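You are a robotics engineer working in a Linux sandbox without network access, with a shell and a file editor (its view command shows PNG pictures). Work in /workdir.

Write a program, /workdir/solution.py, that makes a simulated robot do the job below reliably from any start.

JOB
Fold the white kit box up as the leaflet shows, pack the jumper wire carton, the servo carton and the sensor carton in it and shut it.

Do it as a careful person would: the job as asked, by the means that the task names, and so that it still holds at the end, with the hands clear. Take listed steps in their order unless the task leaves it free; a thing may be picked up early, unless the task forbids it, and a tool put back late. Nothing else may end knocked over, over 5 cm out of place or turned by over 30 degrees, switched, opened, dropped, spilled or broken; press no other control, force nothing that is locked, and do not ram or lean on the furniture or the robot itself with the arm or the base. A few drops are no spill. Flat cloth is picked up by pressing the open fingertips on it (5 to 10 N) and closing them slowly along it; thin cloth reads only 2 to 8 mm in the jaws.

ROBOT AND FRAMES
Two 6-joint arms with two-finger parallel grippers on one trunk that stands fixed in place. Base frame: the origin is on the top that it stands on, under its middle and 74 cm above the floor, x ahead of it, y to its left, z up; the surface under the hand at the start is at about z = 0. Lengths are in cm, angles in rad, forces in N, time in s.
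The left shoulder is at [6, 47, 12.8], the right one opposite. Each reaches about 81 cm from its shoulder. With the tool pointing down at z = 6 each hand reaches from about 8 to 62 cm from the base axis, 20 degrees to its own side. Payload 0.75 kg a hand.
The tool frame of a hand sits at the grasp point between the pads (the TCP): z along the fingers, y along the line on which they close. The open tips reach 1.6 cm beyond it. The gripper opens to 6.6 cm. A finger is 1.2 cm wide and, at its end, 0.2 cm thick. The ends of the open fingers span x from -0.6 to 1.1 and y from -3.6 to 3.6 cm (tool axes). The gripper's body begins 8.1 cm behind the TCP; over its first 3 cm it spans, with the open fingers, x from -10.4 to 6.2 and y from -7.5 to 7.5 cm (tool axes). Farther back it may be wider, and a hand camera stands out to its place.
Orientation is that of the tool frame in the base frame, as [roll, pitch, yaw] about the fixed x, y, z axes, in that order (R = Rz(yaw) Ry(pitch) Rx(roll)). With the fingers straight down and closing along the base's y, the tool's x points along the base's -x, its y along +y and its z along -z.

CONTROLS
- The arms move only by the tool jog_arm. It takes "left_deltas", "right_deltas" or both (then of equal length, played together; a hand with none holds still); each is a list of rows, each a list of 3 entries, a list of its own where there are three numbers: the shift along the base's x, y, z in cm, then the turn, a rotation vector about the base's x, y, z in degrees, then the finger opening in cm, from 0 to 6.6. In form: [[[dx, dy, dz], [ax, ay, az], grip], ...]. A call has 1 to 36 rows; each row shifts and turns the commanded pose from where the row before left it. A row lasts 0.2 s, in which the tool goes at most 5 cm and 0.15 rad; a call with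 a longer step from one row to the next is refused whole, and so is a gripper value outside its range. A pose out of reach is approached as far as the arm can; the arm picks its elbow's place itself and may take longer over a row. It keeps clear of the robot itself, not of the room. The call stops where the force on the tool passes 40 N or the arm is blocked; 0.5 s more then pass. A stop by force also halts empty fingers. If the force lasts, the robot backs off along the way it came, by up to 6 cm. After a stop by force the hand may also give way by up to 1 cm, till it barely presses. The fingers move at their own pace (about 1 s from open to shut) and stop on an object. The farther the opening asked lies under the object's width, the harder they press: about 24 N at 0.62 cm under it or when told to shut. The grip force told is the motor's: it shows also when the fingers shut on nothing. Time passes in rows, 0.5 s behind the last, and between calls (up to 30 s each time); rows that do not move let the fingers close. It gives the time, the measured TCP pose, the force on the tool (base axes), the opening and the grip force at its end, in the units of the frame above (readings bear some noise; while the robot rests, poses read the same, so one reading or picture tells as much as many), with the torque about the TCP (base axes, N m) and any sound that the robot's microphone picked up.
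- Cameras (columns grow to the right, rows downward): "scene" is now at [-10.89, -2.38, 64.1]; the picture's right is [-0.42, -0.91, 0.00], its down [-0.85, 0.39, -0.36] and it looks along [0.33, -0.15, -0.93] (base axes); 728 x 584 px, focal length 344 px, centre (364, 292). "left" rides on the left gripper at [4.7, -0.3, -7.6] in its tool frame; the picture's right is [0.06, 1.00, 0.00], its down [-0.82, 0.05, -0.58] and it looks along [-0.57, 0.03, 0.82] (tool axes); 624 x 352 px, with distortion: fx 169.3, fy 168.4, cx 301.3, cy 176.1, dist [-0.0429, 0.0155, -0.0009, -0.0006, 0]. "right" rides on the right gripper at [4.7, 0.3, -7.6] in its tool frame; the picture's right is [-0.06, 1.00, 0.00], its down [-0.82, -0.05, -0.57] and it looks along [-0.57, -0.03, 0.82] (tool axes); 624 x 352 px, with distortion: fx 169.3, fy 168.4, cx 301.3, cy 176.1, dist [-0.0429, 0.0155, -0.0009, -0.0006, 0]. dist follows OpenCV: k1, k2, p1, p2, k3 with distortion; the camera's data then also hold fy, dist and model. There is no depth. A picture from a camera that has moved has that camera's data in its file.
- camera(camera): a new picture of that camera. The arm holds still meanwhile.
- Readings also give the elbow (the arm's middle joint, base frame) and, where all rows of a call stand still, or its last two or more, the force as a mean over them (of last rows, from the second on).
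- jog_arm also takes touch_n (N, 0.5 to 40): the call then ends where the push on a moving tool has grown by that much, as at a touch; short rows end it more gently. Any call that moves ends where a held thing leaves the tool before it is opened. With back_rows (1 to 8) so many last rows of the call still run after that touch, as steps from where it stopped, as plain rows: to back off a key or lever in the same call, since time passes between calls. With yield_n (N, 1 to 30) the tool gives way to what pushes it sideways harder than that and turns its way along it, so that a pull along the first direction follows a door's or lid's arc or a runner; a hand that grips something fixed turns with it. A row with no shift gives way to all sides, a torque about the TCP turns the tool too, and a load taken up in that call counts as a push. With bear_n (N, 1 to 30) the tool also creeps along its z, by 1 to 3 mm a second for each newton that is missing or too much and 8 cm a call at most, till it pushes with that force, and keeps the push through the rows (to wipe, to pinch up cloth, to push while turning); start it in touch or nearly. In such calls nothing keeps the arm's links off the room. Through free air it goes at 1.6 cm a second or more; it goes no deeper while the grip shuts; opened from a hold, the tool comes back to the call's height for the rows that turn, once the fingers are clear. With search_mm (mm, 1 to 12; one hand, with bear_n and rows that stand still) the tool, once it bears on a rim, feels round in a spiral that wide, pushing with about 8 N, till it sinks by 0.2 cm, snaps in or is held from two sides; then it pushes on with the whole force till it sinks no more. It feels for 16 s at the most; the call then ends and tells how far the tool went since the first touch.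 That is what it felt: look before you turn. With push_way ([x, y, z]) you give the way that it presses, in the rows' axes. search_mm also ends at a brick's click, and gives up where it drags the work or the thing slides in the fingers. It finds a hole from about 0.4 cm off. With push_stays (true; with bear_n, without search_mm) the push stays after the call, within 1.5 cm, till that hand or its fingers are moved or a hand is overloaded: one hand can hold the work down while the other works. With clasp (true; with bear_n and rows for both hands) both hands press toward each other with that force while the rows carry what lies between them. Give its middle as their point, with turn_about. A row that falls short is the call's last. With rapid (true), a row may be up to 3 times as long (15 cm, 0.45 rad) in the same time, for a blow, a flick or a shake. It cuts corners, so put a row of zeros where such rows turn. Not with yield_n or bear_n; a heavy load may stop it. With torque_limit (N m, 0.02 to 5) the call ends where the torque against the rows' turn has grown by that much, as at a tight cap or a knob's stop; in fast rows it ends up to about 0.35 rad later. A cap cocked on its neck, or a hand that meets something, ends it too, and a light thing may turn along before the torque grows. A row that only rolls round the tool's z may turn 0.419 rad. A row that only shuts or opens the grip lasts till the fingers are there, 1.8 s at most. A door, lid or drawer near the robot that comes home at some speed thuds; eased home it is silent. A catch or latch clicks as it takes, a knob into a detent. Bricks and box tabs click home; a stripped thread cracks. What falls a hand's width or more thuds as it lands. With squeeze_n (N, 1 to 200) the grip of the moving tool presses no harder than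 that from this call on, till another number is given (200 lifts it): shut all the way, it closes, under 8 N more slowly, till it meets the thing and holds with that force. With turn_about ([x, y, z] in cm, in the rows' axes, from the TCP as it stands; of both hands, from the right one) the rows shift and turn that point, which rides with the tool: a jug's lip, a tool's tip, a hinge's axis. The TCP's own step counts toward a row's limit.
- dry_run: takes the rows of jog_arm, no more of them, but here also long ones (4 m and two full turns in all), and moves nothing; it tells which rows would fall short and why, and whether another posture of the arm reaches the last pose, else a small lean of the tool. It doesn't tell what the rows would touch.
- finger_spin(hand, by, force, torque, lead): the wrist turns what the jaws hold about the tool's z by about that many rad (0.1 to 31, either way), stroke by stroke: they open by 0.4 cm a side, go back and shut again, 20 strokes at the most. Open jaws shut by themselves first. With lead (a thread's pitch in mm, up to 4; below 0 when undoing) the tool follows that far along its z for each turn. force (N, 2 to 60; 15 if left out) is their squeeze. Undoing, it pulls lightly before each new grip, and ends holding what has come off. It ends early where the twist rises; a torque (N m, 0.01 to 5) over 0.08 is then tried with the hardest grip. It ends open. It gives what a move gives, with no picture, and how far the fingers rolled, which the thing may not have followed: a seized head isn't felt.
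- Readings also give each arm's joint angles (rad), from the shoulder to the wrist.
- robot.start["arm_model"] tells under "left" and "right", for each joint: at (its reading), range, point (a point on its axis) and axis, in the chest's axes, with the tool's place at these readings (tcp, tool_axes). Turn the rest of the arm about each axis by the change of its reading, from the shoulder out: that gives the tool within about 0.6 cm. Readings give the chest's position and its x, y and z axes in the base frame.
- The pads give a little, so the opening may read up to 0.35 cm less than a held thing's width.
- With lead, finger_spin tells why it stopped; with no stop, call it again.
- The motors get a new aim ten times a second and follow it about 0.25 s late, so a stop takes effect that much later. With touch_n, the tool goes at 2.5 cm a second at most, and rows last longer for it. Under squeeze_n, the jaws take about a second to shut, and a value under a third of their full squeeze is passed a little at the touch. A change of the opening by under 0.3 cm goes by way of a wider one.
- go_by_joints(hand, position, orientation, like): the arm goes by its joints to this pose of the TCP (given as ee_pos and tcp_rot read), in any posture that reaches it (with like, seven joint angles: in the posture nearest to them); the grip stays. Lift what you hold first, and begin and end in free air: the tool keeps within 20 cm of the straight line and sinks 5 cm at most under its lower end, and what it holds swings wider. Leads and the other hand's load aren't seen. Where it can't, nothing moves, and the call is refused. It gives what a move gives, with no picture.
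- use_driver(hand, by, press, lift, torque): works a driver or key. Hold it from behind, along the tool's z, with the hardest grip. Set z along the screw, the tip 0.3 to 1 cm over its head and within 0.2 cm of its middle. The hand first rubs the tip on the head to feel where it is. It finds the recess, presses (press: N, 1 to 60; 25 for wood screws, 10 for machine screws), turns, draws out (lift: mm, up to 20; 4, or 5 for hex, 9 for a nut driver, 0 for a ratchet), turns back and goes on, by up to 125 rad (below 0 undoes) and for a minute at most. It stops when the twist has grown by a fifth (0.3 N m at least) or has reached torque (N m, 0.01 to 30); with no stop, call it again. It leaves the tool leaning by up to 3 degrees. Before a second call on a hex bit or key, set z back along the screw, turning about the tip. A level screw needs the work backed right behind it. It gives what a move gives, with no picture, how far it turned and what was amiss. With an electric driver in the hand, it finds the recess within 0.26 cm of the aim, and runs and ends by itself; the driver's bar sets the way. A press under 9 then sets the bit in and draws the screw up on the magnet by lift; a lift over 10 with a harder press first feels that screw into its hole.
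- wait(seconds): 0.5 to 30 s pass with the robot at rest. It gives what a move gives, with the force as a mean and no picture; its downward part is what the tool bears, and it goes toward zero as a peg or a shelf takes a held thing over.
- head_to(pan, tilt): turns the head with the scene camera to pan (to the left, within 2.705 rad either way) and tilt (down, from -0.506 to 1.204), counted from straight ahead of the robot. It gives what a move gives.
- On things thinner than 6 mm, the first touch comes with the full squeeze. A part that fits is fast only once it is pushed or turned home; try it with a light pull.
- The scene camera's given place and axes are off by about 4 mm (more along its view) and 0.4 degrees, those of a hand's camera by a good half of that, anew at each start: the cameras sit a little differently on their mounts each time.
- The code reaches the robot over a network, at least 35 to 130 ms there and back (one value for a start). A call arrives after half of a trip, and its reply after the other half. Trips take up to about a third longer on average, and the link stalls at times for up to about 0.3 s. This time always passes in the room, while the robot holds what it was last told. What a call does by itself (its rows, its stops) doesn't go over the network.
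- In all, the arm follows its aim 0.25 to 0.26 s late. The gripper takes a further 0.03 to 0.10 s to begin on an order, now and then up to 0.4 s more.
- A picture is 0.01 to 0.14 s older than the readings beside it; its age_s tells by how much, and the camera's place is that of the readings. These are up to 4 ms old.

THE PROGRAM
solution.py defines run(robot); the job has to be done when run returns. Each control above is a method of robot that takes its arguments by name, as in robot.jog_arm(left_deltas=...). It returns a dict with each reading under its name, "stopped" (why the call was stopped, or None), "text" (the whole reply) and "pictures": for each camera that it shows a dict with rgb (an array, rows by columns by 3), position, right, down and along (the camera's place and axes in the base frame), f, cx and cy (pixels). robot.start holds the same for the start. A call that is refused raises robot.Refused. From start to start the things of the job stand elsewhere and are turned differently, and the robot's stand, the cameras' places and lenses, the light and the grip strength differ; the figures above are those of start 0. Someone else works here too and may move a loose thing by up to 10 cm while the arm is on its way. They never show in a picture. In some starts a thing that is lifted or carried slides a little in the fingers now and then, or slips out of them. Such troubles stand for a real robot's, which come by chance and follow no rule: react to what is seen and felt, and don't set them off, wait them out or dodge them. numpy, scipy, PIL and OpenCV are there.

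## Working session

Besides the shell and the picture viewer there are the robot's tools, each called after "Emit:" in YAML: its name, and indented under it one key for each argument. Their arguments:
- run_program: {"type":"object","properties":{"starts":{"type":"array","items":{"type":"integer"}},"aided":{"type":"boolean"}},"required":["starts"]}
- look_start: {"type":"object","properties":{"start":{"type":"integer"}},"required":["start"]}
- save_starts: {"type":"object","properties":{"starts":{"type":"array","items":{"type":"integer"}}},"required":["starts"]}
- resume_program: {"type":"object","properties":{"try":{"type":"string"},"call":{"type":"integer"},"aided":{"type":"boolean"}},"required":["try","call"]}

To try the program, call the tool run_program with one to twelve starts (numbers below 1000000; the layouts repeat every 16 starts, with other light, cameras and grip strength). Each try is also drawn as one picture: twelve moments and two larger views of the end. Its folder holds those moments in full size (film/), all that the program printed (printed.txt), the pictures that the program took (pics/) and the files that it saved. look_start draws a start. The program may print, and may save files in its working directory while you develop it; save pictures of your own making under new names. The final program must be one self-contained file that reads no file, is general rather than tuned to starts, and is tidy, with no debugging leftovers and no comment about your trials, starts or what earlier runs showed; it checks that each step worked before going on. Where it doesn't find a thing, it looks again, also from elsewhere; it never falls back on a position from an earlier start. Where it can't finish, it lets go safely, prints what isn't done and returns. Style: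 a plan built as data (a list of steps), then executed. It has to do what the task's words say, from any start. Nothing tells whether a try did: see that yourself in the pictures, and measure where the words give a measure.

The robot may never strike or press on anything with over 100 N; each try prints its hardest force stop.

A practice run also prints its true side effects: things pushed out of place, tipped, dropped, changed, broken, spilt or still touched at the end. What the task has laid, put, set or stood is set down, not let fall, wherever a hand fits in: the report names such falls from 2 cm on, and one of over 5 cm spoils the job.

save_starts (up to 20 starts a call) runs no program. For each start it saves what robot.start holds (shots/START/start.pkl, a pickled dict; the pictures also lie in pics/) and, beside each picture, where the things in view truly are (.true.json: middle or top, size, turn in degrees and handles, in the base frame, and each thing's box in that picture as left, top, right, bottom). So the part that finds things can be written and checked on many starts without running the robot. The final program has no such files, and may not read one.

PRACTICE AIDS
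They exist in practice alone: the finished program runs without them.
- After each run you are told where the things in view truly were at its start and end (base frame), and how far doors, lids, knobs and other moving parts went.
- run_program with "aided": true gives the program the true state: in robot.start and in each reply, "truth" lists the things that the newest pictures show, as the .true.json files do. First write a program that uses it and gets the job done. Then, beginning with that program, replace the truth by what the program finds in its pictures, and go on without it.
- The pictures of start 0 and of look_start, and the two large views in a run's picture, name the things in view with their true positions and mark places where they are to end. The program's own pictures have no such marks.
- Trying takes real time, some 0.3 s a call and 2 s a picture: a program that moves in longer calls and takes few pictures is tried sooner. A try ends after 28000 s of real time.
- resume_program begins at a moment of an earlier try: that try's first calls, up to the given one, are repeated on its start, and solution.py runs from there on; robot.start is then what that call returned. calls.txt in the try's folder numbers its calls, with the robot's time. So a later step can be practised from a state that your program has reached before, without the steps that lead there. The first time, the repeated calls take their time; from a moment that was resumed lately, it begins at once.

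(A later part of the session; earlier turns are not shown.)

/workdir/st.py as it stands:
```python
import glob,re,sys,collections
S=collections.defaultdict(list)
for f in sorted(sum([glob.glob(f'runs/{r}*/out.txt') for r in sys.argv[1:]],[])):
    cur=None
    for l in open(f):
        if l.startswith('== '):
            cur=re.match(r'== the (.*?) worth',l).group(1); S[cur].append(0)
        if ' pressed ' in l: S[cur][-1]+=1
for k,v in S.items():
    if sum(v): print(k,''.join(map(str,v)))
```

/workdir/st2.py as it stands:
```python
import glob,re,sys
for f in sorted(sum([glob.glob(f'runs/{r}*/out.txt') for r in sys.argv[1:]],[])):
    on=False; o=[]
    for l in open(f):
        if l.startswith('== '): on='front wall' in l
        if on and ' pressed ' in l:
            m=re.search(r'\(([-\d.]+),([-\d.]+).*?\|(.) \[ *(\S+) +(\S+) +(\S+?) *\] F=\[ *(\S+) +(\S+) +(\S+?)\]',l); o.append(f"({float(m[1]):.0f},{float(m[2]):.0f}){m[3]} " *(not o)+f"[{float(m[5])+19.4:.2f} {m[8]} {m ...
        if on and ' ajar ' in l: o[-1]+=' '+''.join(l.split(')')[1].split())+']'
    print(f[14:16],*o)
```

```bash
cd /workdir; grep -E '^(Trouble|Giving|Not done|[A-Za-z]*Error)' runs/074*/out.txt | sed 's/runs.074_start//; s/(the readings are from after the stop)//; s/; the commanded.*//' | cut -c1-150; python3 st.py 074; python3 st2.py 074
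```

```text
49/out.txt:Trouble with the flap: the right hand has no room for its work.
49/out.txt:Trouble with the flap: the right hand has no room for its work.
49/out.txt:Trouble with the flap: the right hand has no room for its work.
49/out.txt:Trouble with the flap: the right hand has no room for its work.
49/out.txt:Trouble with the flap: its edge can't be caught.
50/out.txt:Trouble with the flap: the left hand has no room for its work.
51/out.txt:Trouble with the front wall: a move was stopped (stopped in row 3 (right hand): the force on the tool passed its limit at 40 N 
51/out.txt:Trouble with the servo carton: the servo carton isn't where it was.
51/out.txt:Trouble with the servo carton: the right hand has no room where it has to go.
51/out.txt:Trouble with the flap: the left hand has no room for its work.
52/out.txt:Trouble with the flap: the right hand has no room for its work.
52/out.txt:Trouble with the flap: the right hand has no room for its work.
53/out.txt:Trouble with the near side: the box isn't where it was.
53/out.txt:Trouble with the near side: a move was stopped (stopped in row 8 (left hand): the force on the tool passed its limit at 40 N 
53/out.txt:Trouble with the near side: the box isn't where it was.
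53/out.txt:Trouble with the near side: the box isn't where it was.
53/out.txt:Trouble with the near side: the box isn't where it was.
53/out.txt:Trouble with the near side: the box isn't where it was.
53/out.txt:Trouble with the near side: the box isn't where it was.
53/out.txt:RuntimeError: enough
54/out.txt:Trouble with the flap: the left hand has no room for its work.
56/out.txt:Trouble with the far side: the box isn't where it was.
56/out.txt:Trouble with the far side: the box isn't where it was.
56/out.txt:Trouble with the far side: the box isn't where it was.
56/out.txt:Trouble with the far side: the box isn't where it was.
56/out.txt:Trouble with the far side: the box isn't where it was.
56/out.txt:Trouble with the far side: the box isn't where it was.
56/out.txt:Trouble with the far side: the box isn't where it was.
56/out.txt:RuntimeError: enough
57/out.txt:Trouble with the front wall: a move was stopped (stopped in row 3 (right hand): the force on the tool passed its limit at 40 N 
57/out.txt:Trouble with the near wing: its edge can't be caught.
57/out.txt:Trouble with the near wing: its edge can't be caught.
58/out.txt:Trouble with the far side: its edge can't be caught.
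58/out.txt:Trouble with the sensor carton: the sensor carton isn't where it was.
58/out.txt:Trouble with the flap: the right hand has no room for its work.
60/out.txt:Trouble with the inner wall: a move was stopped (stopped in row 6 (left hand): the force on the tool passed its limit at 45 N 
60/out.txt:Trouble with the inner wall: a move was stopped (stopped in row 7 (left hand): the force on the tool passed its limit at 44 N 
60/out.txt:Trouble with the inner wall: a move was stopped (stopped in row 7 (left hand): the force on the tool passed its limit at 40 N 
60/out.txt:Trouble with the inner wall: a move was stopped (stopped in row 2 (left hand): the force on the tool passed its limit at 43 N 
60/out.txt:Trouble with the inner wall: a move was stopped (stopped in row 6 (left hand): the force on the tool passed its limit at 41 N 
60/out.txt:Trouble with the inner wall: a move was stopped (stopped in row 7 (left hand): the force on the tool passed its limit at 40 N 
60/out.txt:Not done: the inner wall, the jumper wire carton, the servo carton, the sensor carton, the far wing, the near wing, the flap, the lid.
61/out.txt:Trouble with the front wall: a move was stopped (stopped in row 4 (right hand): the force on the tool passed its limit at 40 N 
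61/out.txt:Trouble with the flap: the left hand has no room for its work.
63/out.txt:Trouble with the far side: its edge can't be caught.
63/out.txt:Trouble with the far side: the left hand has no free way.
63/out.txt:Trouble with the near wing: its edge can't be caught.
63/out.txt:Trouble with the flap: the left hand has no room for its work.
63/out.txt:Trouble with the flap: the left hand has no room for its work.
near side 211114121111111121
far side 11112100000102511152
front wall 1111110111211
near wing 212215541251
far wing 111112113
flap 43445131314323123131431
49 (21,-14)l [0.22 -15 8 T=18F=3]
50 (17,-1)r [0.22 -14 9 F=3T=19]
51 (22,13)r [0.21 -22 12 T=14] [0.08 -21 10 T=30F=9]
52 (20,-12)l [0.20 -13 9 T=19F=3]
53
54 (21,6)r [0.21 -11 8 F=3T=19]
56
57 (16,-17)r [0.21 -15 14 T=17]
58 (22,-6)l [-0.18 -21 17 F=2T=20]
60 (18,-10)l [0.20 -20 9 F=3T=20]
61 (20,8)r [0.25 -17 8 ] [0.19 -16 10 T=17] [0.56 -15 5 F=21T=25I=2]
63 (17,-10)r [0.22 -17 9 T=18F=2]
```

```bash
cd /workdir && cat src/60_steps.py
```

```text
# ---------------------------------------------------------------- folding the walls

class Step:
    """A step tells the ways to do each of its parts, the shapes that the box passes on the way, and those in which it
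    may be left. It is judged by what the box then looks like."""

    def shapes(self, site):
        return []

    def outcomes(self, site):
        return []


def with_holders(site, ways, holders, worse=0.05):
    """Each way of a working hand, joined with those poses of the other hand that hold the card and leave it room.
    Each pose is worth so much less than the one before."""
    joined, panels = [], panel_solids(site.box)
    holders = [(hand, [pose, lifted(pose, 6)], 2.7 + off_things(hand, pose, panels)) for hand, pose in holders]
    for way in ways:
        (worker, work), = way.poses.items()
        for k, (hand, held, free) in enumerate(holder for holder in holders if holder[0] != worker):
            room = min(between_hands({worker: pose, hand: held[0]}) for pose in work)
            joined.append(Way(**{**vars(way), "poses": {worker: work, hand: held}, "hand": worker, "held": held[0],
                                 "worth": min(way.worth - worse * k, 2 * room, free)}))
    return joined


class Bend(Step):
    """A panel is lifted off the table and bent over so far that it springs back to where it should rest."""

    LIFT = [2, 5, 10, 17, 25, 33, 41, 49]
    PUSHES = [11, 11, 11.5, 11.5, 10.5, 9, 7, 5]
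    # Where the other hand holds the card down, and how it leans; the nearer to the crease the better.
    HOLDS = {"side": [(5.65, 32, 10), (5.65, 44, 10)],
             "wing": [(2, 44, 15), (3.2, 32, 15), (5.2, 32, 10), (5.2, 44, 10)],
             "flap": [(23.8, 46, 40), (23.8, 46, -40), (23.5, 46, 0), (22.5, 38, 0), (21, 32, 0)]}

    def __init__(self, part, s, crease, width, top, seconds, rest):
        self.part, self.s, self.crease, self.width = part, s, crease, width
        self.top, self.seconds, self.rest = top, seconds, rest
        self.out = s * X if s else Y

    def __str__(self):
        return "the " + {1: "far ", -1: "near ", 0: ""}[self.s] + self.part

    def done(self, job):
        return (job.site.fold(self.part, self.s) > self.rest - 14 or job.box.lid_angle > 25
                or any(job.box.folds[ear] > 70 for ear in self.ears(job.site)))

    def ears(self, site):
        return [name for name in FOLDS if PANELS[name].parent == site.name(self.part, self.s)]

    def shapes(self, site):
        return [{site.name(self.part, self.s): angle} for angle in (12, 45, 90)]

    def outcomes(self, site):
        return [{site.name(self.part, self.s): angle} for angle in (0, 20, 40, 60) if angle < self.rest - 14]

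    def axes(self, way, lean):
        along = way.along * (lean - 7)
        return slant(way.yaw, self.s * lean, along) if self.s else slant(way.yaw, 0, lean)

    def pose(self, site, way, degrees, beyond):
        """The pose that has the outer fingertip under the panel."""
        point = swing(way.hinge, self.out, degrees, self.width + beyond, 0.1)
        return site.pose(point, self.axes(way, way.lean), 3.0 if degrees < 103 else 2.2, self.out)

    def parts(self, job):
        site, ways = job.site, []
        for hand, offset, lean, flip in itertools.product((site.back, site.front), (0, 4), (26, 16), (0, 180)):
            end = site.end(hand)
            if self.s:
                v = (22.5 if self.part == "wing" else 0) + offset * end
                way = Way({}, hinge=vec(self.crease * self.s, v, HALF), yaw=90 * end + flip, along=0.6 * end, lean=lean)
                spots = [(-u * self.s, v, tilt, -away * self.s) for u, tilt, away in self.HOLDS[self.part]]
            elif end > 0:
                way = Way({}, hinge=vec(offset, self.crease, HALF), yaw=180 + flip, along=0, lean=lean)
                spots = [(offset, v, tilt, 0, twist) for v, tilt, twist in self.HOLDS[self.part]]
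            else:
                continue
            edges = [swing(way.hinge, self.out, angle, self.width + 0.6) for angle in (0, self.LIFT[-1])]
            work = [site.pose(edge, self.axes(way, 7), OPEN, self.out) for edge in edges]
            work += [self.pose(site, way, *at) for at in ((40, 1.5), (4, 1), (80, -0.9), (self.top, -0.9))]
            way.poses, way.worth = {hand: work}, AMPLE - offset / 40 - (26 - lean) / 30 - flip / 900
            holders = [(other(hand), pressing(site, other(hand), *spot)) for spot in spots]
            ways += with_holders(site, [way], holders, 0.05 if self.part == "side" else 0.25)
        return [ways]

    def do(self, job, way):
        def pose(degrees, beyond=-0.9):
            return self.pose(job.site, way, degrees, beyond)

        hand, name, along = way.hand, job.site.name(self.part, self.s), np.cross(Z, self.out)
        job.press(other(hand), way.held, 6 * self.out, 21)
        way.hinge = way.hinge + along * ((job.fingertip(other(hand)) - way.hinge) @ along)
        edge = [swing(way.hinge, self.out, angle, self.width) for angle in [0] + self.LIFT]
        pushes = np.array([-push * swing(0, self.out, angle / 2, 1) for angle, push in zip(self.LIFT, self.PUSHES)])
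        for more in (1, 1.12, 1.25, 1, 1.25):
            start = max(4, job.box.folds[name] - 12)
            if start < 10:
                job.scoop(hand, edge, more * pushes, self.out, self.axes(way, 7))
                job.stroke(hand, pose(40, 1.5), pose(20, 1.2), step=1.5)
            else:
                job.travel(hand, pose(start, 2))
            job.stroke(hand, pose(start, 1), *map(pose, np.arange(start, 100, 8)), pose(100))
            job.look(hand, [{name: 0}, {name: 92}])
            job.show("scooped")  # DEV
            if job.box.folds[name] > 35:
                break
            job.lift(hand)
        else:
            raise Trouble("its edge can't be caught")
        job.stroke(hand, *map(pose, np.linspace(106, self.top, 8)))
        for _ in range(7):
            tip = job.fingertip(hand, self.out) - way.hinge
            short = self.top - 3 - math.degrees(math.atan2(tip[2], tip @ self.out))
            job.show(f"over {-short:.1f}", hand, finger=self.out)  # DEV
            if short < 0 or job.strain() > 33:
                break
            job.bear(hand, 3.5 * job.site.R @ swing(0, self.out, self.top + 90, 1))
        job.call("wait", seconds=self.seconds)
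        job.assume({name: self.rest - 0.6 * max(short, 0)})
        job.assume({ear: -38 for ear in self.ears(job.site)}, 5)
        back = 0.45 * self.top
        job.stroke(hand, *map(pose, np.linspace(self.top - 10, back, 6)), pose(back, 1.5), step=2)
        job.park(hand)
        job.lift(other(hand), 6)


class Ear(Step):
    """An ear is pinched and turned about its crease."""

    TOP, SECONDS = 150, 20

    def __init__(self, s, end):
        self.s, self.end, self.part = s, end, "back ear" if end > 0 else "front ear"

    def __str__(self):
        return "the " + ("far " if self.s > 0 else "near ") + self.part

    def done(self, job):
        return job.site.fold(self.part, self.s) > 70

    def pose(self, site, way, degrees, grip, side=89):
        ear = named(self.part, self.s)
        shape = Box(0, 0, 0, {named("side", self.s): side, ear: degrees})
        axes = shape.frames[ear][0] @ frame(-self.s * X, -self.s * self.end * way.flip * Z)
        return site.pose(shape.on(ear, (12.1 * self.s, 12.4 * self.end, 0)), axes, grip)

    def parts(self, job):
        site, ways = job.site, []
        for hand, flip in itertools.product(HANDS, (1, -1)):
            way = Way({}, AMPLE - 0.1 * (flip < 0) - 0.2 * (site.end(hand) != self.end), flip=flip)
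            angles = np.linspace(site.fold(self.part, self.s), self.TOP, 7)
            way.poses = {hand: [self.pose(site, way, angle, 2.6) for angle in angles]}
            ways.append(way)
        spots = {site.front: [(-3 * self.s, -11.2, 32), (-3 * self.s, -17, 32), (-5 * self.s, -17, 44)],
                 site.back: [(-3 * self.s, 11.2, 20), (-3 * self.s, 18, 20), (-5 * self.s, 24, 32)]}
        return [with_holders(site, ways, [(hand, pressing(site, hand, *spot)) for hand in HANDS for spot in spots[hand]])]

    def do(self, job, way):
        def pose(degrees, grip=0):
            return self.pose(job.site, way, degrees, grip)

        hand, name, side = way.hand, job.site.name(self.part, self.s), job.site.name("side", self.s)
        job.press(other(hand), way.held)
        job.belief.loosen({name: 2 + 5 * len(job.mishaps[str(self)]), side: 2})
        job.hover(hand, pose(job.box.folds[name], 4.6), 4)
        start = job.box.folds[name]
        job.pinch(hand, self.pose(job.site, way, start, 4.6, job.box.folds[side]))
        job.assume({name: 10}, 20)
        job.stroke(hand, *map(pose, np.linspace(start + 10, self.TOP, 18)), step=1.2)
        job.call("wait", seconds=self.SECONDS)
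        job.show("top", hand)  # DEV
        if not job.has_card(hand):
            raise Trouble("it has slipped out")
        job.assume({name: 90, side: 90}, 2)
        job.stroke(hand, *map(pose, np.linspace(self.TOP - 10, 90, 6)), *[pose(90, 2.6)] * 3, lifted(pose(90, 2.6), 4), step=1.2)
        job.park(hand)
        job.lift(other(hand), 6)


def front(wall, top, inner):
    return {"front": wall, "top": top, "inner": inner}


def on_inner_wall(u, folds, along, under=0.2):
    """The point on the inner wall's outer face, so far from its crease."""
    return Box(0, 0, 0, front(*folds)).on("inner", (u, -14.45 - along, -under))


def front_ways(site, stops):
    """The ways to work at the front, through stops of place, lean and opening, with the floor held down."""
    ways = [Way({site.front: [site.pose(vec(0, v, z), slant(yaw, 0, lean), grip, -Y) for v, z, lean, grip in stops]},
                AMPLE - yaw / 900, yaw=yaw) for yaw in (0, 180)]
    return with_holders(site, ways, [(site.back, pressing(site, site.back, 0, 5, lean)) for lean in (22, 28, 34)])


class RaiseFront(Step):
    """The front wall is raised by the inner wall's edge, so that the crease under the top strip gives way first."""

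    LIFT = [(0, 0, 0), (0, 1, 1), (0, 2.5, 2.5), (0, 5, 5), (1, 9, 9), (4, 13, 13), (9, 20, 14), (15, 32, 14), (22, 48, 14),
            (28, 62, 14)]
    PUSHES = [9, 9, 9, 8.5, 6.5, 5, 4, 4, 4]
    OVER = [(0, 5, 2), (8, 14, 4), (20, 22, 8), (41, 34, 12), (60, 48, 14), (76, 62, 14), (86, 72, 14)]

    def __str__(self):
        return "the front wall"

    def done(self, job):
        return job.box.folds["front"] > 25

    def shapes(self, site):
        return [front(28, 62, 14), front(4, 13, 13)]

    def outcomes(self, site):
        return [front(0, 0, 0), front(39, 31, 0)]

    def parts(self, job):
        return [front_ways(job.site, [(-20, 0.1, -7, OPEN), (-11, 9, -7, OPEN), (-17, 9.5, -28, 3),
                                      (-20.6, 0.7, -28, 3), (-6, 11, -28, 3)])]

    def do(self, job, way):
        def pose(point):
            return job.site.pose(point, slant(way.yaw, 0, -28), 3, -Y)

        hand = way.hand
        job.press(other(hand), way.held, -5 * Y, 20)
        u = job.fingertip(other(hand))[0]
        over = [on_inner_wall(u, folds, max(3.8, 4.15 - 0.2 * k)) for k, folds in enumerate(self.OVER)]
        edge = [on_inner_wall(u, folds, 4.95, 0) for folds in self.LIFT]
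        for more, down in ((1.1, 6), (1.25, 9), (1, 2), (1.25, 6), (1.1, 9)):
            job.scoop(hand, edge, more * np.outer(self.PUSHES, Y), -Y, slant(way.yaw, 0, -7), down)
            job.stroke(hand, *[pose(vec(u, v, z)) for v, z in ((-17, 9.5), (-20.5, 5.5), (-20.6, 0.7))], step=2)
            job.show("ajar")  # DEV
            job.stroke(hand, *map(pose, over))
            job.look(hand, [front(0, 0, 0), front(89, 66, 10)])
            job.show("scooped")  # DEV
            if job.box.folds["front"] > 45:
                break
            job.lift(hand)
        else:
            raise Trouble("its edge can't be caught")
        job.call("wait", seconds=2)
        job.assume(front(39, 31, 0))
        job.stroke(hand, *map(pose, over[:1:-1]), step=1.5)
        job.lift(hand, 4)
        job.park(hand)
        job.lift(other(hand), 6)


class RollFront(Step):
    """One finger backs the front wall while the other turns the inner wall in over the ears. Both walls are then
    pinched low down and rocked till the tabs click into the floor."""

    # The three creases, then how far from its crease the inner wall is pushed, and the tool's lean.
    ROLL = [(70, 55, 12, 4, 25), (86, 80, 15, 3.8, 25), (86, 95, 25, 3.5, 25), (86, 95, 48, 3.2, 17), (86, 92, 62, 3.2, 6)]
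    ROCK = [-4, 7, -6, 10, -8, 12, -10, 12, -12, 12]

    def __str__(self):
        return "the inner wall"

    def done(self, job):
        return job.box.folds["inner"] > 80

    def outcomes(self, site):
        return [front(39, 31, 0), front(52, 56, 32)]

    def parts(self, job):
        return [front_ways(job.site, [(-18.5, 3.5, -25, 4.4), (-9.7, 3.4, -25, 5.8), (-9.3, 3, -6, 2.8), (-9, 2.8, 0, 4.2),
                                      (-9, 1.6, 5, 4.2), (-9, 1.4, -12, 1), (-9, 1.4, 12, 1)])]

    def do(self, job, way):
        def roll(wall, top, inner, along, lean):
            tip = on_inner_wall(u, (wall, top, inner), along)
            gap = np.clip((tip[1] + 9.3) / math.cos(lean * DEG), 1.2, 5) if top > 90 else 5.8 if wall > 65 else 4.4
            return job.site.pose(tip, slant(way.yaw, 0, -lean), gap, Y)

        def low(grip, lean, z=1.4):
            return job.site.pose(vec(u, -9.0 + max(grip, 1.4) / 2, z), slant(way.yaw, 0, lean), grip)

        hand, clicks = way.hand, job.clicks
        job.press(other(hand), way.held)
        u, (wall, top, inner) = job.fingertip(other(hand))[0], (job.box.folds[name] for name in front(0, 0, 0))
        job.travel(hand, roll(wall - 16, top - 10, inner, 4, 25))
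        job.look(hand)
        job.assume(front(52, 56, 32), 10)
        for stop in [(wall, top, inner, 4, 25)] + self.ROLL:
            job.stroke(hand, roll(*stop), step=0.6)
            job.show(str(np.round(stop)), hand, finger=Y)  # DEV
        job.stroke(hand, *[low(4.2, 0, 2.8)] * 3, *[low(4.2, 5)] * 2)
        job.stroke(hand, *[low(grip, 5) for grip in (3.4, 2.6, 1.8, 1.0, 0, 0)])
        job.show("shut", hand)  # DEV
        for lean in self.ROCK:
            if job.clicks > clicks:
                job.assume(front(90, 85, 95), 2)
                break
            job.stroke(hand, *[low(0, lean)] * 2)
            job.show(f"rock {lean}", hand)  # DEV
        job.stroke(hand, *[low(3, 0)] * 4, low(3, 0, 7.5))
        job.park(hand)
        job.lift(other(hand), 6)
```

```bash
cd /workdir && cat src/58_job.py
```

```text
# ---------------------------------------------------------------- looking about, moving the box and the cartons

HEAD = [(0, 1.2), (0.35, 1.1), (-0.35, 1.1), (0, 0.95)]  # pan and tilt, the usual one first
CARRY = 8.3  # how high a carton is lifted
LEANS = (0, 22, -22)  # of a hand that takes a carton
Load = namedtuple("Load", "name hand origin")


def lid(back, top):
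    return {"back": back, "lid": top}


AJAR = lid(42, 47)  # how a lid stands that has been shut and has sprung open


def grasp(lying, flip, lean, grip):
    """The pose that has the fingers on a carton's long sides."""
    axes = turn(Z, lying.yaw + flip) @ slant(0, lean)
    return Pose(lying.p + 0.7 * Z - axes @ TIP, axes, grip)


class Job(Hands):
    """What all steps share."""

    def __init__(self, robot):
        super().__init__(robot)
        self.head, self.packed = None, set()
        self.mishaps = defaultdict(list)  # for each step, the places of the box at which it has failed
        self.shunned = Counter()  # how often each way to carry the box has failed

    def surveys(self):
        """Views of the table from the head with the hands out of the way: the usual one, then others."""
        for hand in HANDS * 2:
            with suppress(Trouble):
                self.park(hand)
        for aim in HEAD:
            if aim != self.head:
                self.call("head_to", pan=aim[0], tilt=aim[1])
                self.head = aim
            yield self.survey()

    def begin(self):
        """Finds the blank, the table and what stands on it, and learns from the blank how the hands are off."""
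        for hand in HANDS:
            self.anchor(hand)
        self.move({hand: sweep(hand, self.pose(hand), parked(hand)) for hand in HANDS}, 4)
        self.expect_at(WORK)
        survey = self.find_box(reach=99, turns=range(0, 360, 3))
        self.find_cartons(survey.view, CARTONS)
        known = survey.outlines(self.box) + [hull(cast(survey.view, carton_solid(*one).points)) for one in self.cartons.items()]
        table = survey.table()
        self.room = Room(table, survey.heights(table, known))
        self.belief.see("scene", survey.view)
        for hand in HANDS:
            self.calibrate(hand)

    def calibrate(self, hand):
        site = self.site
        end = site.end(hand)
        for height, yaw, u in ((18, 180, 4), (11, 90 * end, 11), (8, 180 - 45 * end, -3)):
            poses = [site.pose(vec(u + du, v * end, height), slant(yaw, 0, 15 * end), OPEN)
                     for v in (9, 15, 21, 27, 33) for du in (0, -6, 6, 12)]
            pose = next((pose for pose in poses if self.clearance(hand, pose) > 1.8), None)
            if pose:
                self.travel(hand, pose)
                self.look(hand, slide=0)
        self.park(hand)

    def expect_at(self, place, cm=0.7):
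        for key, value, doubt in zip(("x", "y", "yaw"), place, (cm, cm, 3 * cm)):
            self.belief.expect(key, value, doubt)

    def find_box(self, shapes=(), reach=14, turns=range(-36, 37, 3)):
        """Looks for the box round where it was and, unless it shows well there, everywhere and in the other shapes.
        Gives the survey that shows it."""
        for survey in self.surveys():
            best = (*survey.find_box(self.box, reach, turns), {})
            if best[0] < 0.6 and reach < 99:
                others = [(*survey.find_box(self.box.folded(shape), 99, turns), shape) for shape in ({}, *shapes)]
                self.say("   others", [round(float(one[0]), 2) for one in [best] + others])  # DEV
                best = max([best] + [one for one in others if one[0] > 1.15 * best[0] + 0.04], key=lambda one: one[0])
            score, place, shape = best
            self.say(f"   find {score:.2f}", np.round(place, 1), shape or "")  # DEV
            if score > 0.22:
                self.assume(shape, 10)
                if norm((place - self.box.place)[:2]) > 1.3 or abs(place[2] - self.box.yaw) > 3.5:
                    self.expect_at(place)
                return survey
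        raise Trouble("the box can't be found")

    def find_cartons(self, view, names):
        for name in names:
            lying = find_carton(view, name)
            if lying and not (name in self.packed and np.abs(self.box.own(lying.p)).max() < 8):
                self.packed.discard(name)
                self.cartons[name] = lying

    def seek(self, name):
        """Looks about for a carton whose place isn't known."""
        views = (survey.view for survey in self.surveys())
        while name not in self.cartons:
            view = next(views, None)
            if not view:
                raise Trouble(f"the {name} can't be found")
            self.find_cartons(view, [name])

    def locate(self, shapes=()):
        """Finds the box and the cartons anew. The box may have taken one of the shapes."""
        view = self.find_box(shapes).view
        if self.box.lid_angle > 150 and shows_cartons(view, self.box):
            self.assume(AJAR, 10)
            view = self.find_box().view
        self.look("scene", [{}, *shapes], view, 0.5)
        self.find_cartons(view, CARTONS)
        self.show("located")  # DEV

    def make_room(self, steps):
        """Brings the box to where one of the steps can be done. Gives that step and the ways to do its parts."""
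        for tried in range(14):
            places = Places(self.site, self.room, self.cartons, lambda way: 6 * tried + 25 * self.shunned[way.name])
            _, need, place = places.best([Need(step, self) for step in steps])
            legs, there = places.route(place), Shifts(self.box.centre, places.shifts.moves[place])
            self.say(f"plan {need.step} room {need.room(self.room, there)[0]:.1f} move {there.moves[0]} legs {[len(m) for _, m in legs]}")  # DEV
            if need.room(self.room, there)[0] < 0.3:
                raise Trouble(f"there is no room for {need.step}")
            ways = need.ways(self.room, there)
            passed = Shifts(self.box.centre, np.vstack([moves for _, moves in legs] + [there.moves]))
            taken = np.vstack([*passed.of(places.points), there.of(need.ground(ways))[0]])
            in_the_way = [name for name, lying in self.cartons.items() if gaps(taken, STAY, name, lying)[0] < 1.2]
            if in_the_way:
                self.put_aside(in_the_way[0], taken)
                self.locate()
            elif legs:
                self.carry_box(*legs[0])
            else:
                return need.step, ways
        raise Trouble("the box won't go where it should")

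    def carry_box(self, way, moves):
        """Takes hold of the box and leads it through the moves."""
        box = self.box
        self.shunned[way.name] += 1
        for hand, (pose,) in way.poses.items():
            if way.pinched:
                self.pinch(hand, pose)
            else:
                self.press(hand, carried(pose, box, self.box), force=15)
        places = [Box(*(box.place + move)) for move in moves[1:]]
        paths = {hand: [carried(pose, box, place)._replace(grip=0) for place in places] for hand, (pose,) in way.poses.items()}
        drag = moves[-1] - moves[max(0, len(moves) - 3)]
        pushes = {hand: self.arms[hand].push + 3 * vec(*drag[:2], 0) / (norm(drag[:2]) + 0.1) for hand in paths}
        self.move(paths, 1.0, None if way.pinched else pushes, free=False)
        self.show("carried", *paths)  # DEV
        self.expect_at(places[-1].place, 1)
        for hand, path in paths.items():
            last = path[-1]._replace(grip=3) if way.pinched else self.pose(hand)
            self.stroke(hand, *[last] * 3 * way.pinched, lifted(last, 4))
        self.locate()
        self.shunned[way.name] -= norm((self.box.place - places[-1].place) / (2, 2, 7)) < 1

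    def grasps(self, name):
        """The ways to take a carton where it lies: hand, flip and lean, with the room that they leave."""
        lying = self.cartons[name]
        things = panel_solids(self.box) + [carton_solid(*one) for one in self.cartons.items() if one[0] != name]
        for hand, flip, lean in itertools.product(HANDS, (0, 180), LEANS):
            poses = [lifted(grasp(lying, flip, lean, OPEN), height) for height in (0, CARRY)]
            room = min(AMPLE, 1 + self.room.for_hand(hand, poses)[0], 1.5 + off_things(hand, poses[0], things))
            if room > 0.8:
                yield hand, flip, lean, room - abs(lean) / 60

    def put_aside(self, name, taken):
        """Takes a carton to a free spot, far out of the way of the taken points."""
        lying, site, options = self.cartons[name], self.site, []
        spots = GROUND[::6, ::6].reshape(-1, 3)
        others = [carton_solid(*one).points for one in self.cartons.items() if one[0] != name]
        free = np.min([Room.read(self.room.table, spots), Room.read(self.room.space, spots + Z),
                       *(spatial.cKDTree(points[:, :2]).query(spots[:, :2])[0] - 1 for points in [taken] + others)], 0)
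        spots = spots[free > CARTONS[name].size[0] / 2 + 3]
        shifts = Shifts(lying.p, [(*(spot - lying.p)[:2], angle) for spot in spots for angle in (0, 45, -45, 90, -90)])
        out = np.repeat(np.minimum(-site.mirror * spots[:, 1] - 0.1 * np.abs(spots[:, 0] - 22), 42), 5)
        for hand, flip, lean, room in self.grasps(name):
            rooms = self.room.for_hand(hand, [lifted(grasp(lying, flip, lean, OPEN), z) for z in (0, CARRY)], shifts)
            worth = 20 * np.minimum(rooms, 2) + 20 * room + out - np.abs(shifts.moves[:, 2]) / 45 - 999 * (rooms < 1)
            options += [(worth[k], hand, flip, lean, k) for k in np.argsort(-worth)[:1] if worth[k] > -500]
        if not options:
            raise Trouble(f"the {name} can't be put out of the way")
        _, hand, flip, lean, k = max(options)
        goal = Lying(lying.p + shifts.moves[k] * (1, 1, 0), lying.yaw + shifts.moves[k, 2])
        self.say("   aside", name, hand, flip, lean, goal)  # DEV
        self.pick(hand, name, flip, lean)
        self.travel(hand, lifted(grasp(goal, flip, lean, 0), CARRY))
        self.set_down(hand, grasp(goal, flip, lean, OPEN))
        self.cartons[name] = goal

    def pick(self, hand, name, flip, lean):
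        lying = self.cartons[name]
        self.travel(hand, lifted(grasp(lying, flip, lean, OPEN), 6))
        near = find_carton(self.view(hand), name)
        self.say("   near", near, self.things.get(name, {}).get("centre"), self.things.get(name, {}).get("yaw"))  # DEV
        if not near or norm(near.p - lying.p) > 3:
            raise Trouble(f"the {name} isn't where it was")
        lying = near._replace(yaw=lying.yaw + (near.yaw - lying.yaw + 90) % 180 - 90)
        self.stroke(hand, *[lifted(grasp(lying, flip, lean, OPEN), z) for z in (3, 0)], *[grasp(lying, flip, lean, 0)] * 4, step=1.5)
        self.show("gripped", hand)  # DEV
        if not self.has_carton(hand, name):
            raise Trouble(f"the fingers have missed the {name}")
        self.load = Load(name, hand, grasp(lying, flip, lean, OPEN))
        del self.cartons[name]
        self.stroke(hand, lifted(grasp(lying, flip, lean, 0), CARRY), step=2)

    def has_carton(self, hand, name):
        return abs(self.arms[hand].gap - CARTONS[name].size[1] + 0.1) < 0.6

    def set_down(self, hand, pose):
        """Lowers the carton in the fingers to the pose, and opens them as that has it."""
        if not self.has_carton(hand, self.load.name):
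            raise Trouble(f"the {self.load.name} has slipped out")
        self.stroke(hand, *[lifted(pose, z, 0) for z in (5, 0, 0)], step=1.5, push=-2 * Z)
        self.show("down", hand)  # DEV
        self.load = None
        self.stroke(hand, pose, pose, pose, lifted(pose, CARRY), step=2)

    def scoop(self, hand, edge, pushes, out, axes, down=2):
        """Lifts a flat panel so that it stays ajar: a fingertip on the table presses against its edge, till the card
        gives way a little, and takes it along the given places of the edge, pushing as told at each."""
        def pose(point):
            return self.site.pose(point + (sole(axes) - HALF) * Z, axes, OPEN, out)

        def sunk():
            return (self.fingertip(hand, out) - edge[0]) @ out

        self.hover(hand, pose(edge[0] + 0.55 * out), 2)
        self.land(hand, pose(edge[0] + 0.55 * out))
        landed = self.pose(hand)
        self.say("   touch", self.fingertip(hand, out) - edge[0])  # DEV
        self.belief.touch(self.arms[hand], (self.site.at(self.fingertip(hand, out)) - landed.p) @ landed.R, sole(axes) - 0.05)
        self.stroke(hand, *[pose(edge[0] - 0.1 * out)] * 3, push=self.site.R @ pushes[0] - down * Z)
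        self.show("pressed", hand, other(hand), finger=out)  # DEV
        self.stroke(hand, *[pose(point + sunk() * out) for point in edge[1:]], push=pushes @ self.site.R.T, step=1.2)
        self.stroke(hand, pose(edge[-1] + 1.3 * unit(edge[-1] - edge[0] + 6 * out)), step=0.7)
        self.belief.loosen({"x": 0.3, "y": 0.3, "yaw": 1})

    def clear_hands(self):
        """Puts back what is carried, and lets go with both hands, the one that works before the one that holds."""
        if self.load and self.has_carton(self.load.hand, self.load.name):
            with suppress(Trouble):
                self.travel(self.load.hand, lifted(self.load.origin, CARRY, 0))
                self.set_down(self.load.hand, self.load.origin)
        self.load = None
        for hand in sorted(HANDS, key=lambda hand: -self.arms[hand].push[2]):
            with suppress(Trouble):
                self.back_off(hand)
```

```bash
cd /workdir && cat src/50_hands.py
```

```text
# ---------------------------------------------------------------- the hands at work

def other(hand):
    return HANDS[hand == HANDS[0]]


def lifted(pose, height, grip=None):
    return Pose(pose.p + height * Z, pose.R, pose.grip if grip is None else grip)


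def sweep(hand, a, b):
    """Poses from a to b with the fingertips going straight and the wrist turning as its joints allow."""
    qa, qb = (joints(hand, pose.p, pose.R) for pose in (a, b))
    n = max(1, math.ceil(max(norm(tip_of(b) - tip_of(a)) / 4, np.abs(qb - qa)[3:].max() / 0.3)))
    axes = [chain(hand, qa + (qb - qa) * (k + 1) / n).R for k in range(n - 1)] + [b.R]
    return [Pose(tip - R @ TIP, R, b.grip) for tip, R in zip(np.linspace(tip_of(a), tip_of(b), n + 1)[1:], axes)]


def carried(pose, old, new):
    """The pose that stands to the new box as the given one does to the old."""
    return Pose(new.at(old.own(pose.p)), new.R @ old.R.T @ pose.R, pose.grip)


def parked(hand, grip=OPEN):
    return Pose(vec(22, -45 * SIDE[hand], 25), slant(180), grip)


class Hands(Rig):
    """The robot's hands, kept clear of each other and of what stands on the table."""

    def __init__(self, robot):
        super().__init__(robot)
        self.room, self.cartons = Room(np.ones(GROUND.shape[:2], bool), np.zeros(GROUND.shape[:2])), {}

    @property
    def site(self):
        return Site(self.box)

    def fingertip(self, hand, way=None):
        """Where the fingertips are at the box: their middle, or the tip of the finger on that side."""
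        pose, site = self.pose(hand), self.site
        across = pose.R[:, 1] * (0 if way is None else np.sign(pose.R[:, 1] @ site.R @ way))
        return site.own(tip_of(pose) + self.arms[hand].gap / 2 * across)

    def clearance(self, hand, pose, things=()):
        return min(between_hands({hand: pose, other(hand): self.pose(other(hand))}), off_things(hand, pose, things),
                   self.room.for_hand(hand, [pose])[0], 1.2 + gripper(pose).points[:, 2].min())

    def travel(self, hand, goal):
        """Takes a free hand to a pose, by the shortest of several ways that leaves it room."""
        def room(pose):
            return min(self.clearance(hand, pose._replace(grip=grip), things) for grip in {now.grip, goal.grip})

        now, things = self.pose(hand), panel_solids(self.box) + [carton_solid(*one) for one in self.cartons.items()]
        need = min(2.0, room(now) - 0.3, room(goal) - 0.3)
        if self.clearance(hand, goal) < -0.2:
            self.rooms("goal", hand, [goal])  # DEV
            raise Trouble(f"the {hand} hand has no room where it has to go")
        ways = []
        for height, back in itertools.product((0, 9, 13, 18, 26), (0 * X, 8 * SIDE[hand] * Y, 16 * SIDE[hand] * Y, -9 * X)):
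            ends = [lifted(pose, max(0, height - tip_of(pose)[2])) for pose in (now, goal)]
            middle = [pose._replace(p=pose.p - back) for pose in ends if back.any()]
            stops = [now, ends[0], *middle, ends[1], goal]
            ways.append([pose for a, b in zip(stops, stops[1:]) if norm(a.p - b.p) > 0.01 for pose in sweep(hand, a, b)] + [goal])
        best = (-99, None)
        for way in sorted(ways, key=lambda way: len(trace(now, way, 4))):
            least = 99
            for pose in trace(now, way, 2):
                least = min(least, room(pose))
                if least <= best[0]:
                    break
            else:
                best = (least, way)
                if least >= need:
                    break
        if best[0] < min(need, 0.4):
            self.rooms("way", hand, trace(now, best[1], 2))  # DEV
            raise Trouble(f"the {hand} hand has no free way")
        self.move({hand: best[1]}, step=4)
        if not self.arms[hand].known:
            self.anchor(hand)
            self.move({hand: [goal]})

    def stroke(self, hand, *path, step=1.0, push=None, lead=1.0, **options):
        """Moves a hand that touches the work."""
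        if min(self.clearance(hand, pose) for pose in path) < min(-0.2, self.clearance(hand, self.pose(hand)) - 0.2):
            self.rooms("work", hand, path)  # DEV
            raise Trouble(f"the {hand} hand has no room for its work")
        self.move({hand: path}, step, {hand: push} if push is not None else None, lead, free=False, **options)

    def assume(self, shape, doubt=4):
        for name, angle in shape.items():
            self.belief.expect(name, angle, doubt if angle else 1)

    def look(self, camera, shapes=(), view=None, slide=0.25):
        """Refines what is believed from a picture. The box may have slid, and may have taken one of the shapes.
        Gives the share of its edges that were found in place."""
        view = view or self.view(camera)
        votes = self.room.evidence(view)
        if len(shapes) > 1:
            covers = [view.cover(self.box.folded(shape)) for shape in shapes]
            scores = np.array([votes[cover].sum() for cover in covers])
            leads = (scores - scores[0]) / [np.abs(votes[cover ^ covers[0]]).sum() + 150 for cover in covers]
            self.say("   leads", leads)  # DEV
            self.assume(shapes[max(np.flatnonzero(leads > 0.25), key=lambda k: scores[k], default=0)], 5)
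        vague = {name: (angle, doubt) for name, angle in self.box.folds.items() if (doubt := self.belief.doubt(name)) > 7}
        self.belief.loosen({"x": slide, "y": slide, "yaw": 3.5 * slide})
        if vague:
            self.belief.see(camera, view, self.arms.get(camera))
        for name, (angle, doubt) in reversed(vague.items()):
            offsets = np.arange(-14, 15) * doubt / 5
            scores = [votes[view.cover(self.box.folded({name: angle + off}))].sum() - abs(off) / 2 for off in offsets]
            self.belief.expect(name, angle + offsets[np.argmax(scores)], 4)
        sight = self.belief.see(camera, view, self.arms.get(camera))
        self.sighted(sight, votes)  # DEV
        return sum(sight.found.values()) / (sum(sight.shown.values()) + 1)

    def survey(self):
        return Survey(self.view("scene"), robot_bodies({hand: self.pose(hand) for hand in HANDS}))

    def has_strayed(self):
        """Whether the head sees the box elsewhere than it is believed to be."""
        survey = self.survey()
        here, near = (survey.find_box(self.box, *search)[0] for search in ((0.8, (-2, 0, 2)), (12, range(-30, 31, 3))))
        self.say(f"   strayed? {here:.2f} {near:.2f}")  # DEV
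        return near > 1.15 * here + 0.04

    def hover(self, hand, pose, height):
        """Takes a hand above a pose at the box and looks; gives that pose as it then seems."""
        box = self.box
        self.travel(hand, lifted(pose, height))
        if self.look(hand) < 0.22 and self.has_strayed():
            raise Trouble("the box isn't where it was")
        return carried(pose, box, self.box)

    def land(self, hand, pose):
        """Sets the fingertips down gently from a little above."""
        self.stroke(hand, *[lifted(pose, height) for height in (1, 0.3, 0, 0)], push=-2 * Z)

    def press(self, hand, pose, brace=None, force=18):
        """Sets the fingertips down on a pose at the box and leaves them pressing, and bracing it that way."""
        self.land(hand, self.hover(hand, pose, 2.5))
        self.lean_on(hand, force)
        if brace is not None:
            self.bear(hand, self.site.R @ brace)

    def lean_on(self, hand, force):
        """Presses down with so much, as far as the arm's strain allows."""
        for _ in range(6):
            felt = self.arms[hand].force
            missing = min(force - felt[2], 32 - norm(felt))
            if missing < 2:
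                return
            self.bear(hand, -min(missing, 8) * Z)

    def pinch(self, hand, pose):
        """Shuts the fingers on card at a pose at the box."""
        pose = self.hover(hand, pose, 4)
        self.stroke(hand, pose, *[pose._replace(grip=0)] * 5)
        self.show("pinched", hand)  # DEV
        if not self.has_card(hand):
            raise Trouble("the fingers have missed the card")

    def has_card(self, hand):
        return 0.07 < self.arms[hand].gap < 1.5

    def strain(self):
        return max(norm(arm.force) for arm in self.arms.values())

    def lift(self, hand, height=3.0):
        self.stroke(hand, lifted(self.pose(hand), height))

    def park(self, hand):
        if norm(self.pose(hand).p - parked(hand).p) > 3:
            self.travel(hand, parked(hand, self.arms[hand].aim.grip))

    def back_off(self, hand):
        """Lets go of what the hand holds or presses on, and draws it back along its fingers."""
        pose = self.pose(hand)
        if tip_of(pose)[2] < 16 and self.arms[hand].gap > 0.07:
            pose = pose._replace(grip=min(OPEN, self.arms[hand].gap + 1.5))
        if tip_of(pose)[2] < 16:
            self.move({hand: [pose] * 3 + [pose._replace(p=pose.p - 3 * pose.R[:, 2] + 1.5 * Z)]}, 1.0, free=False)
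```

```bash
cd /workdir && cat last; grep -n -B8 "^Trouble" runs/074_start56/out.txt | cut -c1-200 | head -60
```

```text
#!/bin/bash
# ./last [start] [grep -v pattern]
n=${RUN:-$(ls /workdir/runs | tail -1 | cut -c1-3)}
for d in /workdir/runs/${n}_start${1:-*}; do echo "== $d"; cut -c1-${W:-170} $d/out.txt | grep -Ev "${2:-^XXX}" | tail -${T:-200}; done
43-   find 0.61 [11.9 23.6 11.3] 
44-   look#69 s 331/466 bad=0.01 d=[ 0.2 -0.2 -0.3] err(0.20,-0.29,0.0) Sl+3
45-#69 176s located (11.9,23.7,11.0,t0)  
46-plan the far side room 1.5 move [0. 0. 0.] legs []
47-== the far side worth=2.0 hinge=[9.15 0.   0.15] yaw=90 lean=16 hand=left
48-   look#71 r 57/221 bad=0.00 d=[-0.   0.  -0.1] err(0.19,-0.29,-0.1) Sl+3
49-   look#77 l 13/186 bad=0.09 d=[ 0.  -0.2 -0. ] err(1.73,0.42,1.8) Sl-48
50-   strayed? 0.23 0.36
51:Trouble with the far side: the box isn't where it was.
--
61-   find 0.61 [12.7 24.3 15.8] 
62-   look#92 s 336/463 bad=0.01 d=[ 0.1 -0.2 -0. ] err(0.24,-0.28,-0.2) Sl+3
63-#92 238s located (12.5,24.4,16.0,t0)  
64-plan the far side room 1.8 move [0. 0. 0.] legs []
65-== the far side worth=1.9 hinge=[9.15 0.   0.15] yaw=270 lean=16 hand=left
66-   look#94 r 61/217 bad=0.00 d=[-0.  -0.  -0.1] err(0.22,-0.30,-0.3) 
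67-   look#99 l 23/276 bad=0.09 d=[-0.1 -0.1  0.7] err(1.69,0.80,2.4) 
68-   strayed? 0.19 0.39
69:Trouble with the far side: the box isn't where it was.
--
80-   find 0.57 [13.1 24.9 20.4] 
81-   look#114 s 328/461 bad=0.01 d=[ 0.1 -0.   0.5] err(0.26,-0.26,-0.1) 
82-#114 300s located (13.0,25.2,21.0,t0)  
83-plan the far side room 1.7 move [0. 0. 0.] legs []
84-== the far side worth=2.0 hinge=[9.15 0.   0.15] yaw=90 lean=16 hand=left
85-   look#116 r 60/219 bad=0.00 d=[-0. -0. -0.] err(0.24,-0.27,-0.1) 
86-   look#121 l 1/181 bad=0.11 d=[-0.  0.  0.] err(1.84,1.43,2.9) 
87-   strayed? 0.10 0.38
88:Trouble with the far side: the box isn't where it was.
--
101-   look#136 s 295/460 bad=0.01 d=[ 0.1 -0.1  0.2] err(0.21,-0.22,-0.8) Sl+3
102-#136 362s located (11.5,19.1,33.0,t0)  
103-plan the far side room 2.0 move [0. 0. 0.] legs []
104-== the far side worth=2.0 hinge=[9.15 4.   0.15] yaw=90 lean=26 hand=left
105-   look#138 r 33/206 bad=0.01 d=[-0.   0.  -0.2] err(2.30,-4.11,0.9) Sl+5
106-   strayed? 0.20 0.24
107-   look#144 l 0/205 bad=0.09 d=[-0.  0. -0.] err(3.40,-2.41,2.9) 
108-   strayed? 0.10 0.21
109:Trouble with the far side: the box isn't where it was.
--
121-   find 0.52 [12.6 21.5 28.1] 
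122-   look#159 s 304/461 bad=0.01 d=[0.2 0.  0.5] err(0.21,-0.28,-0.4) Sl+3
123-#159 424s located (12.6,21.3,29.0,t0)  
124-plan the far side room 1.6 move [0. 0. 0.] legs []
125-== the far side worth=2.0 hinge=[9.15 0.   0.15] yaw=90 lean=26 hand=left
126-   look#161 r 51/224 bad=0.00 d=[-0.1 -0.  -0. ] err(0.10,-0.32,-0.4) Sl+5
127-   look#166 l 0/188 bad=0.10 d=[ 0. -0. -0.] err(1.51,1.57,1.6) 
128-   strayed? 0.09 0.32
129:Trouble with the far side: the box isn't where it was.
--
149-   strayed? 0.13 0.18
150-   touch [ 0.58  0.12 -0.05]
151-#191 504s pressed (8.0,20.8,29.0,t0) fl=-36 Sl=102  |l [13.84  4.21  0.03] F=[10 -3 10] g=6.59 |r [-4.23  3.49  0.89] F=[3 2 6] g=0.01
152-   leads [ 0.   -0.34]
153-   look#196 l 0/265 bad=0.13 d=[-0. -0. -0.] err(3.71,-1.61,3.8) fl-6 Sl-6
154-#196 513s scooped (8.0,20.8,29.0,t0) Sl=100 
155-   look#199 l 0/207 bad=0.12 d=[-0.  0. -0.] err(3.71,-1.61,3.8) fl-6 Sl-6
156-   strayed? 0.06 0.22
157:Trouble with the far side: the box isn't where it was.
--
```

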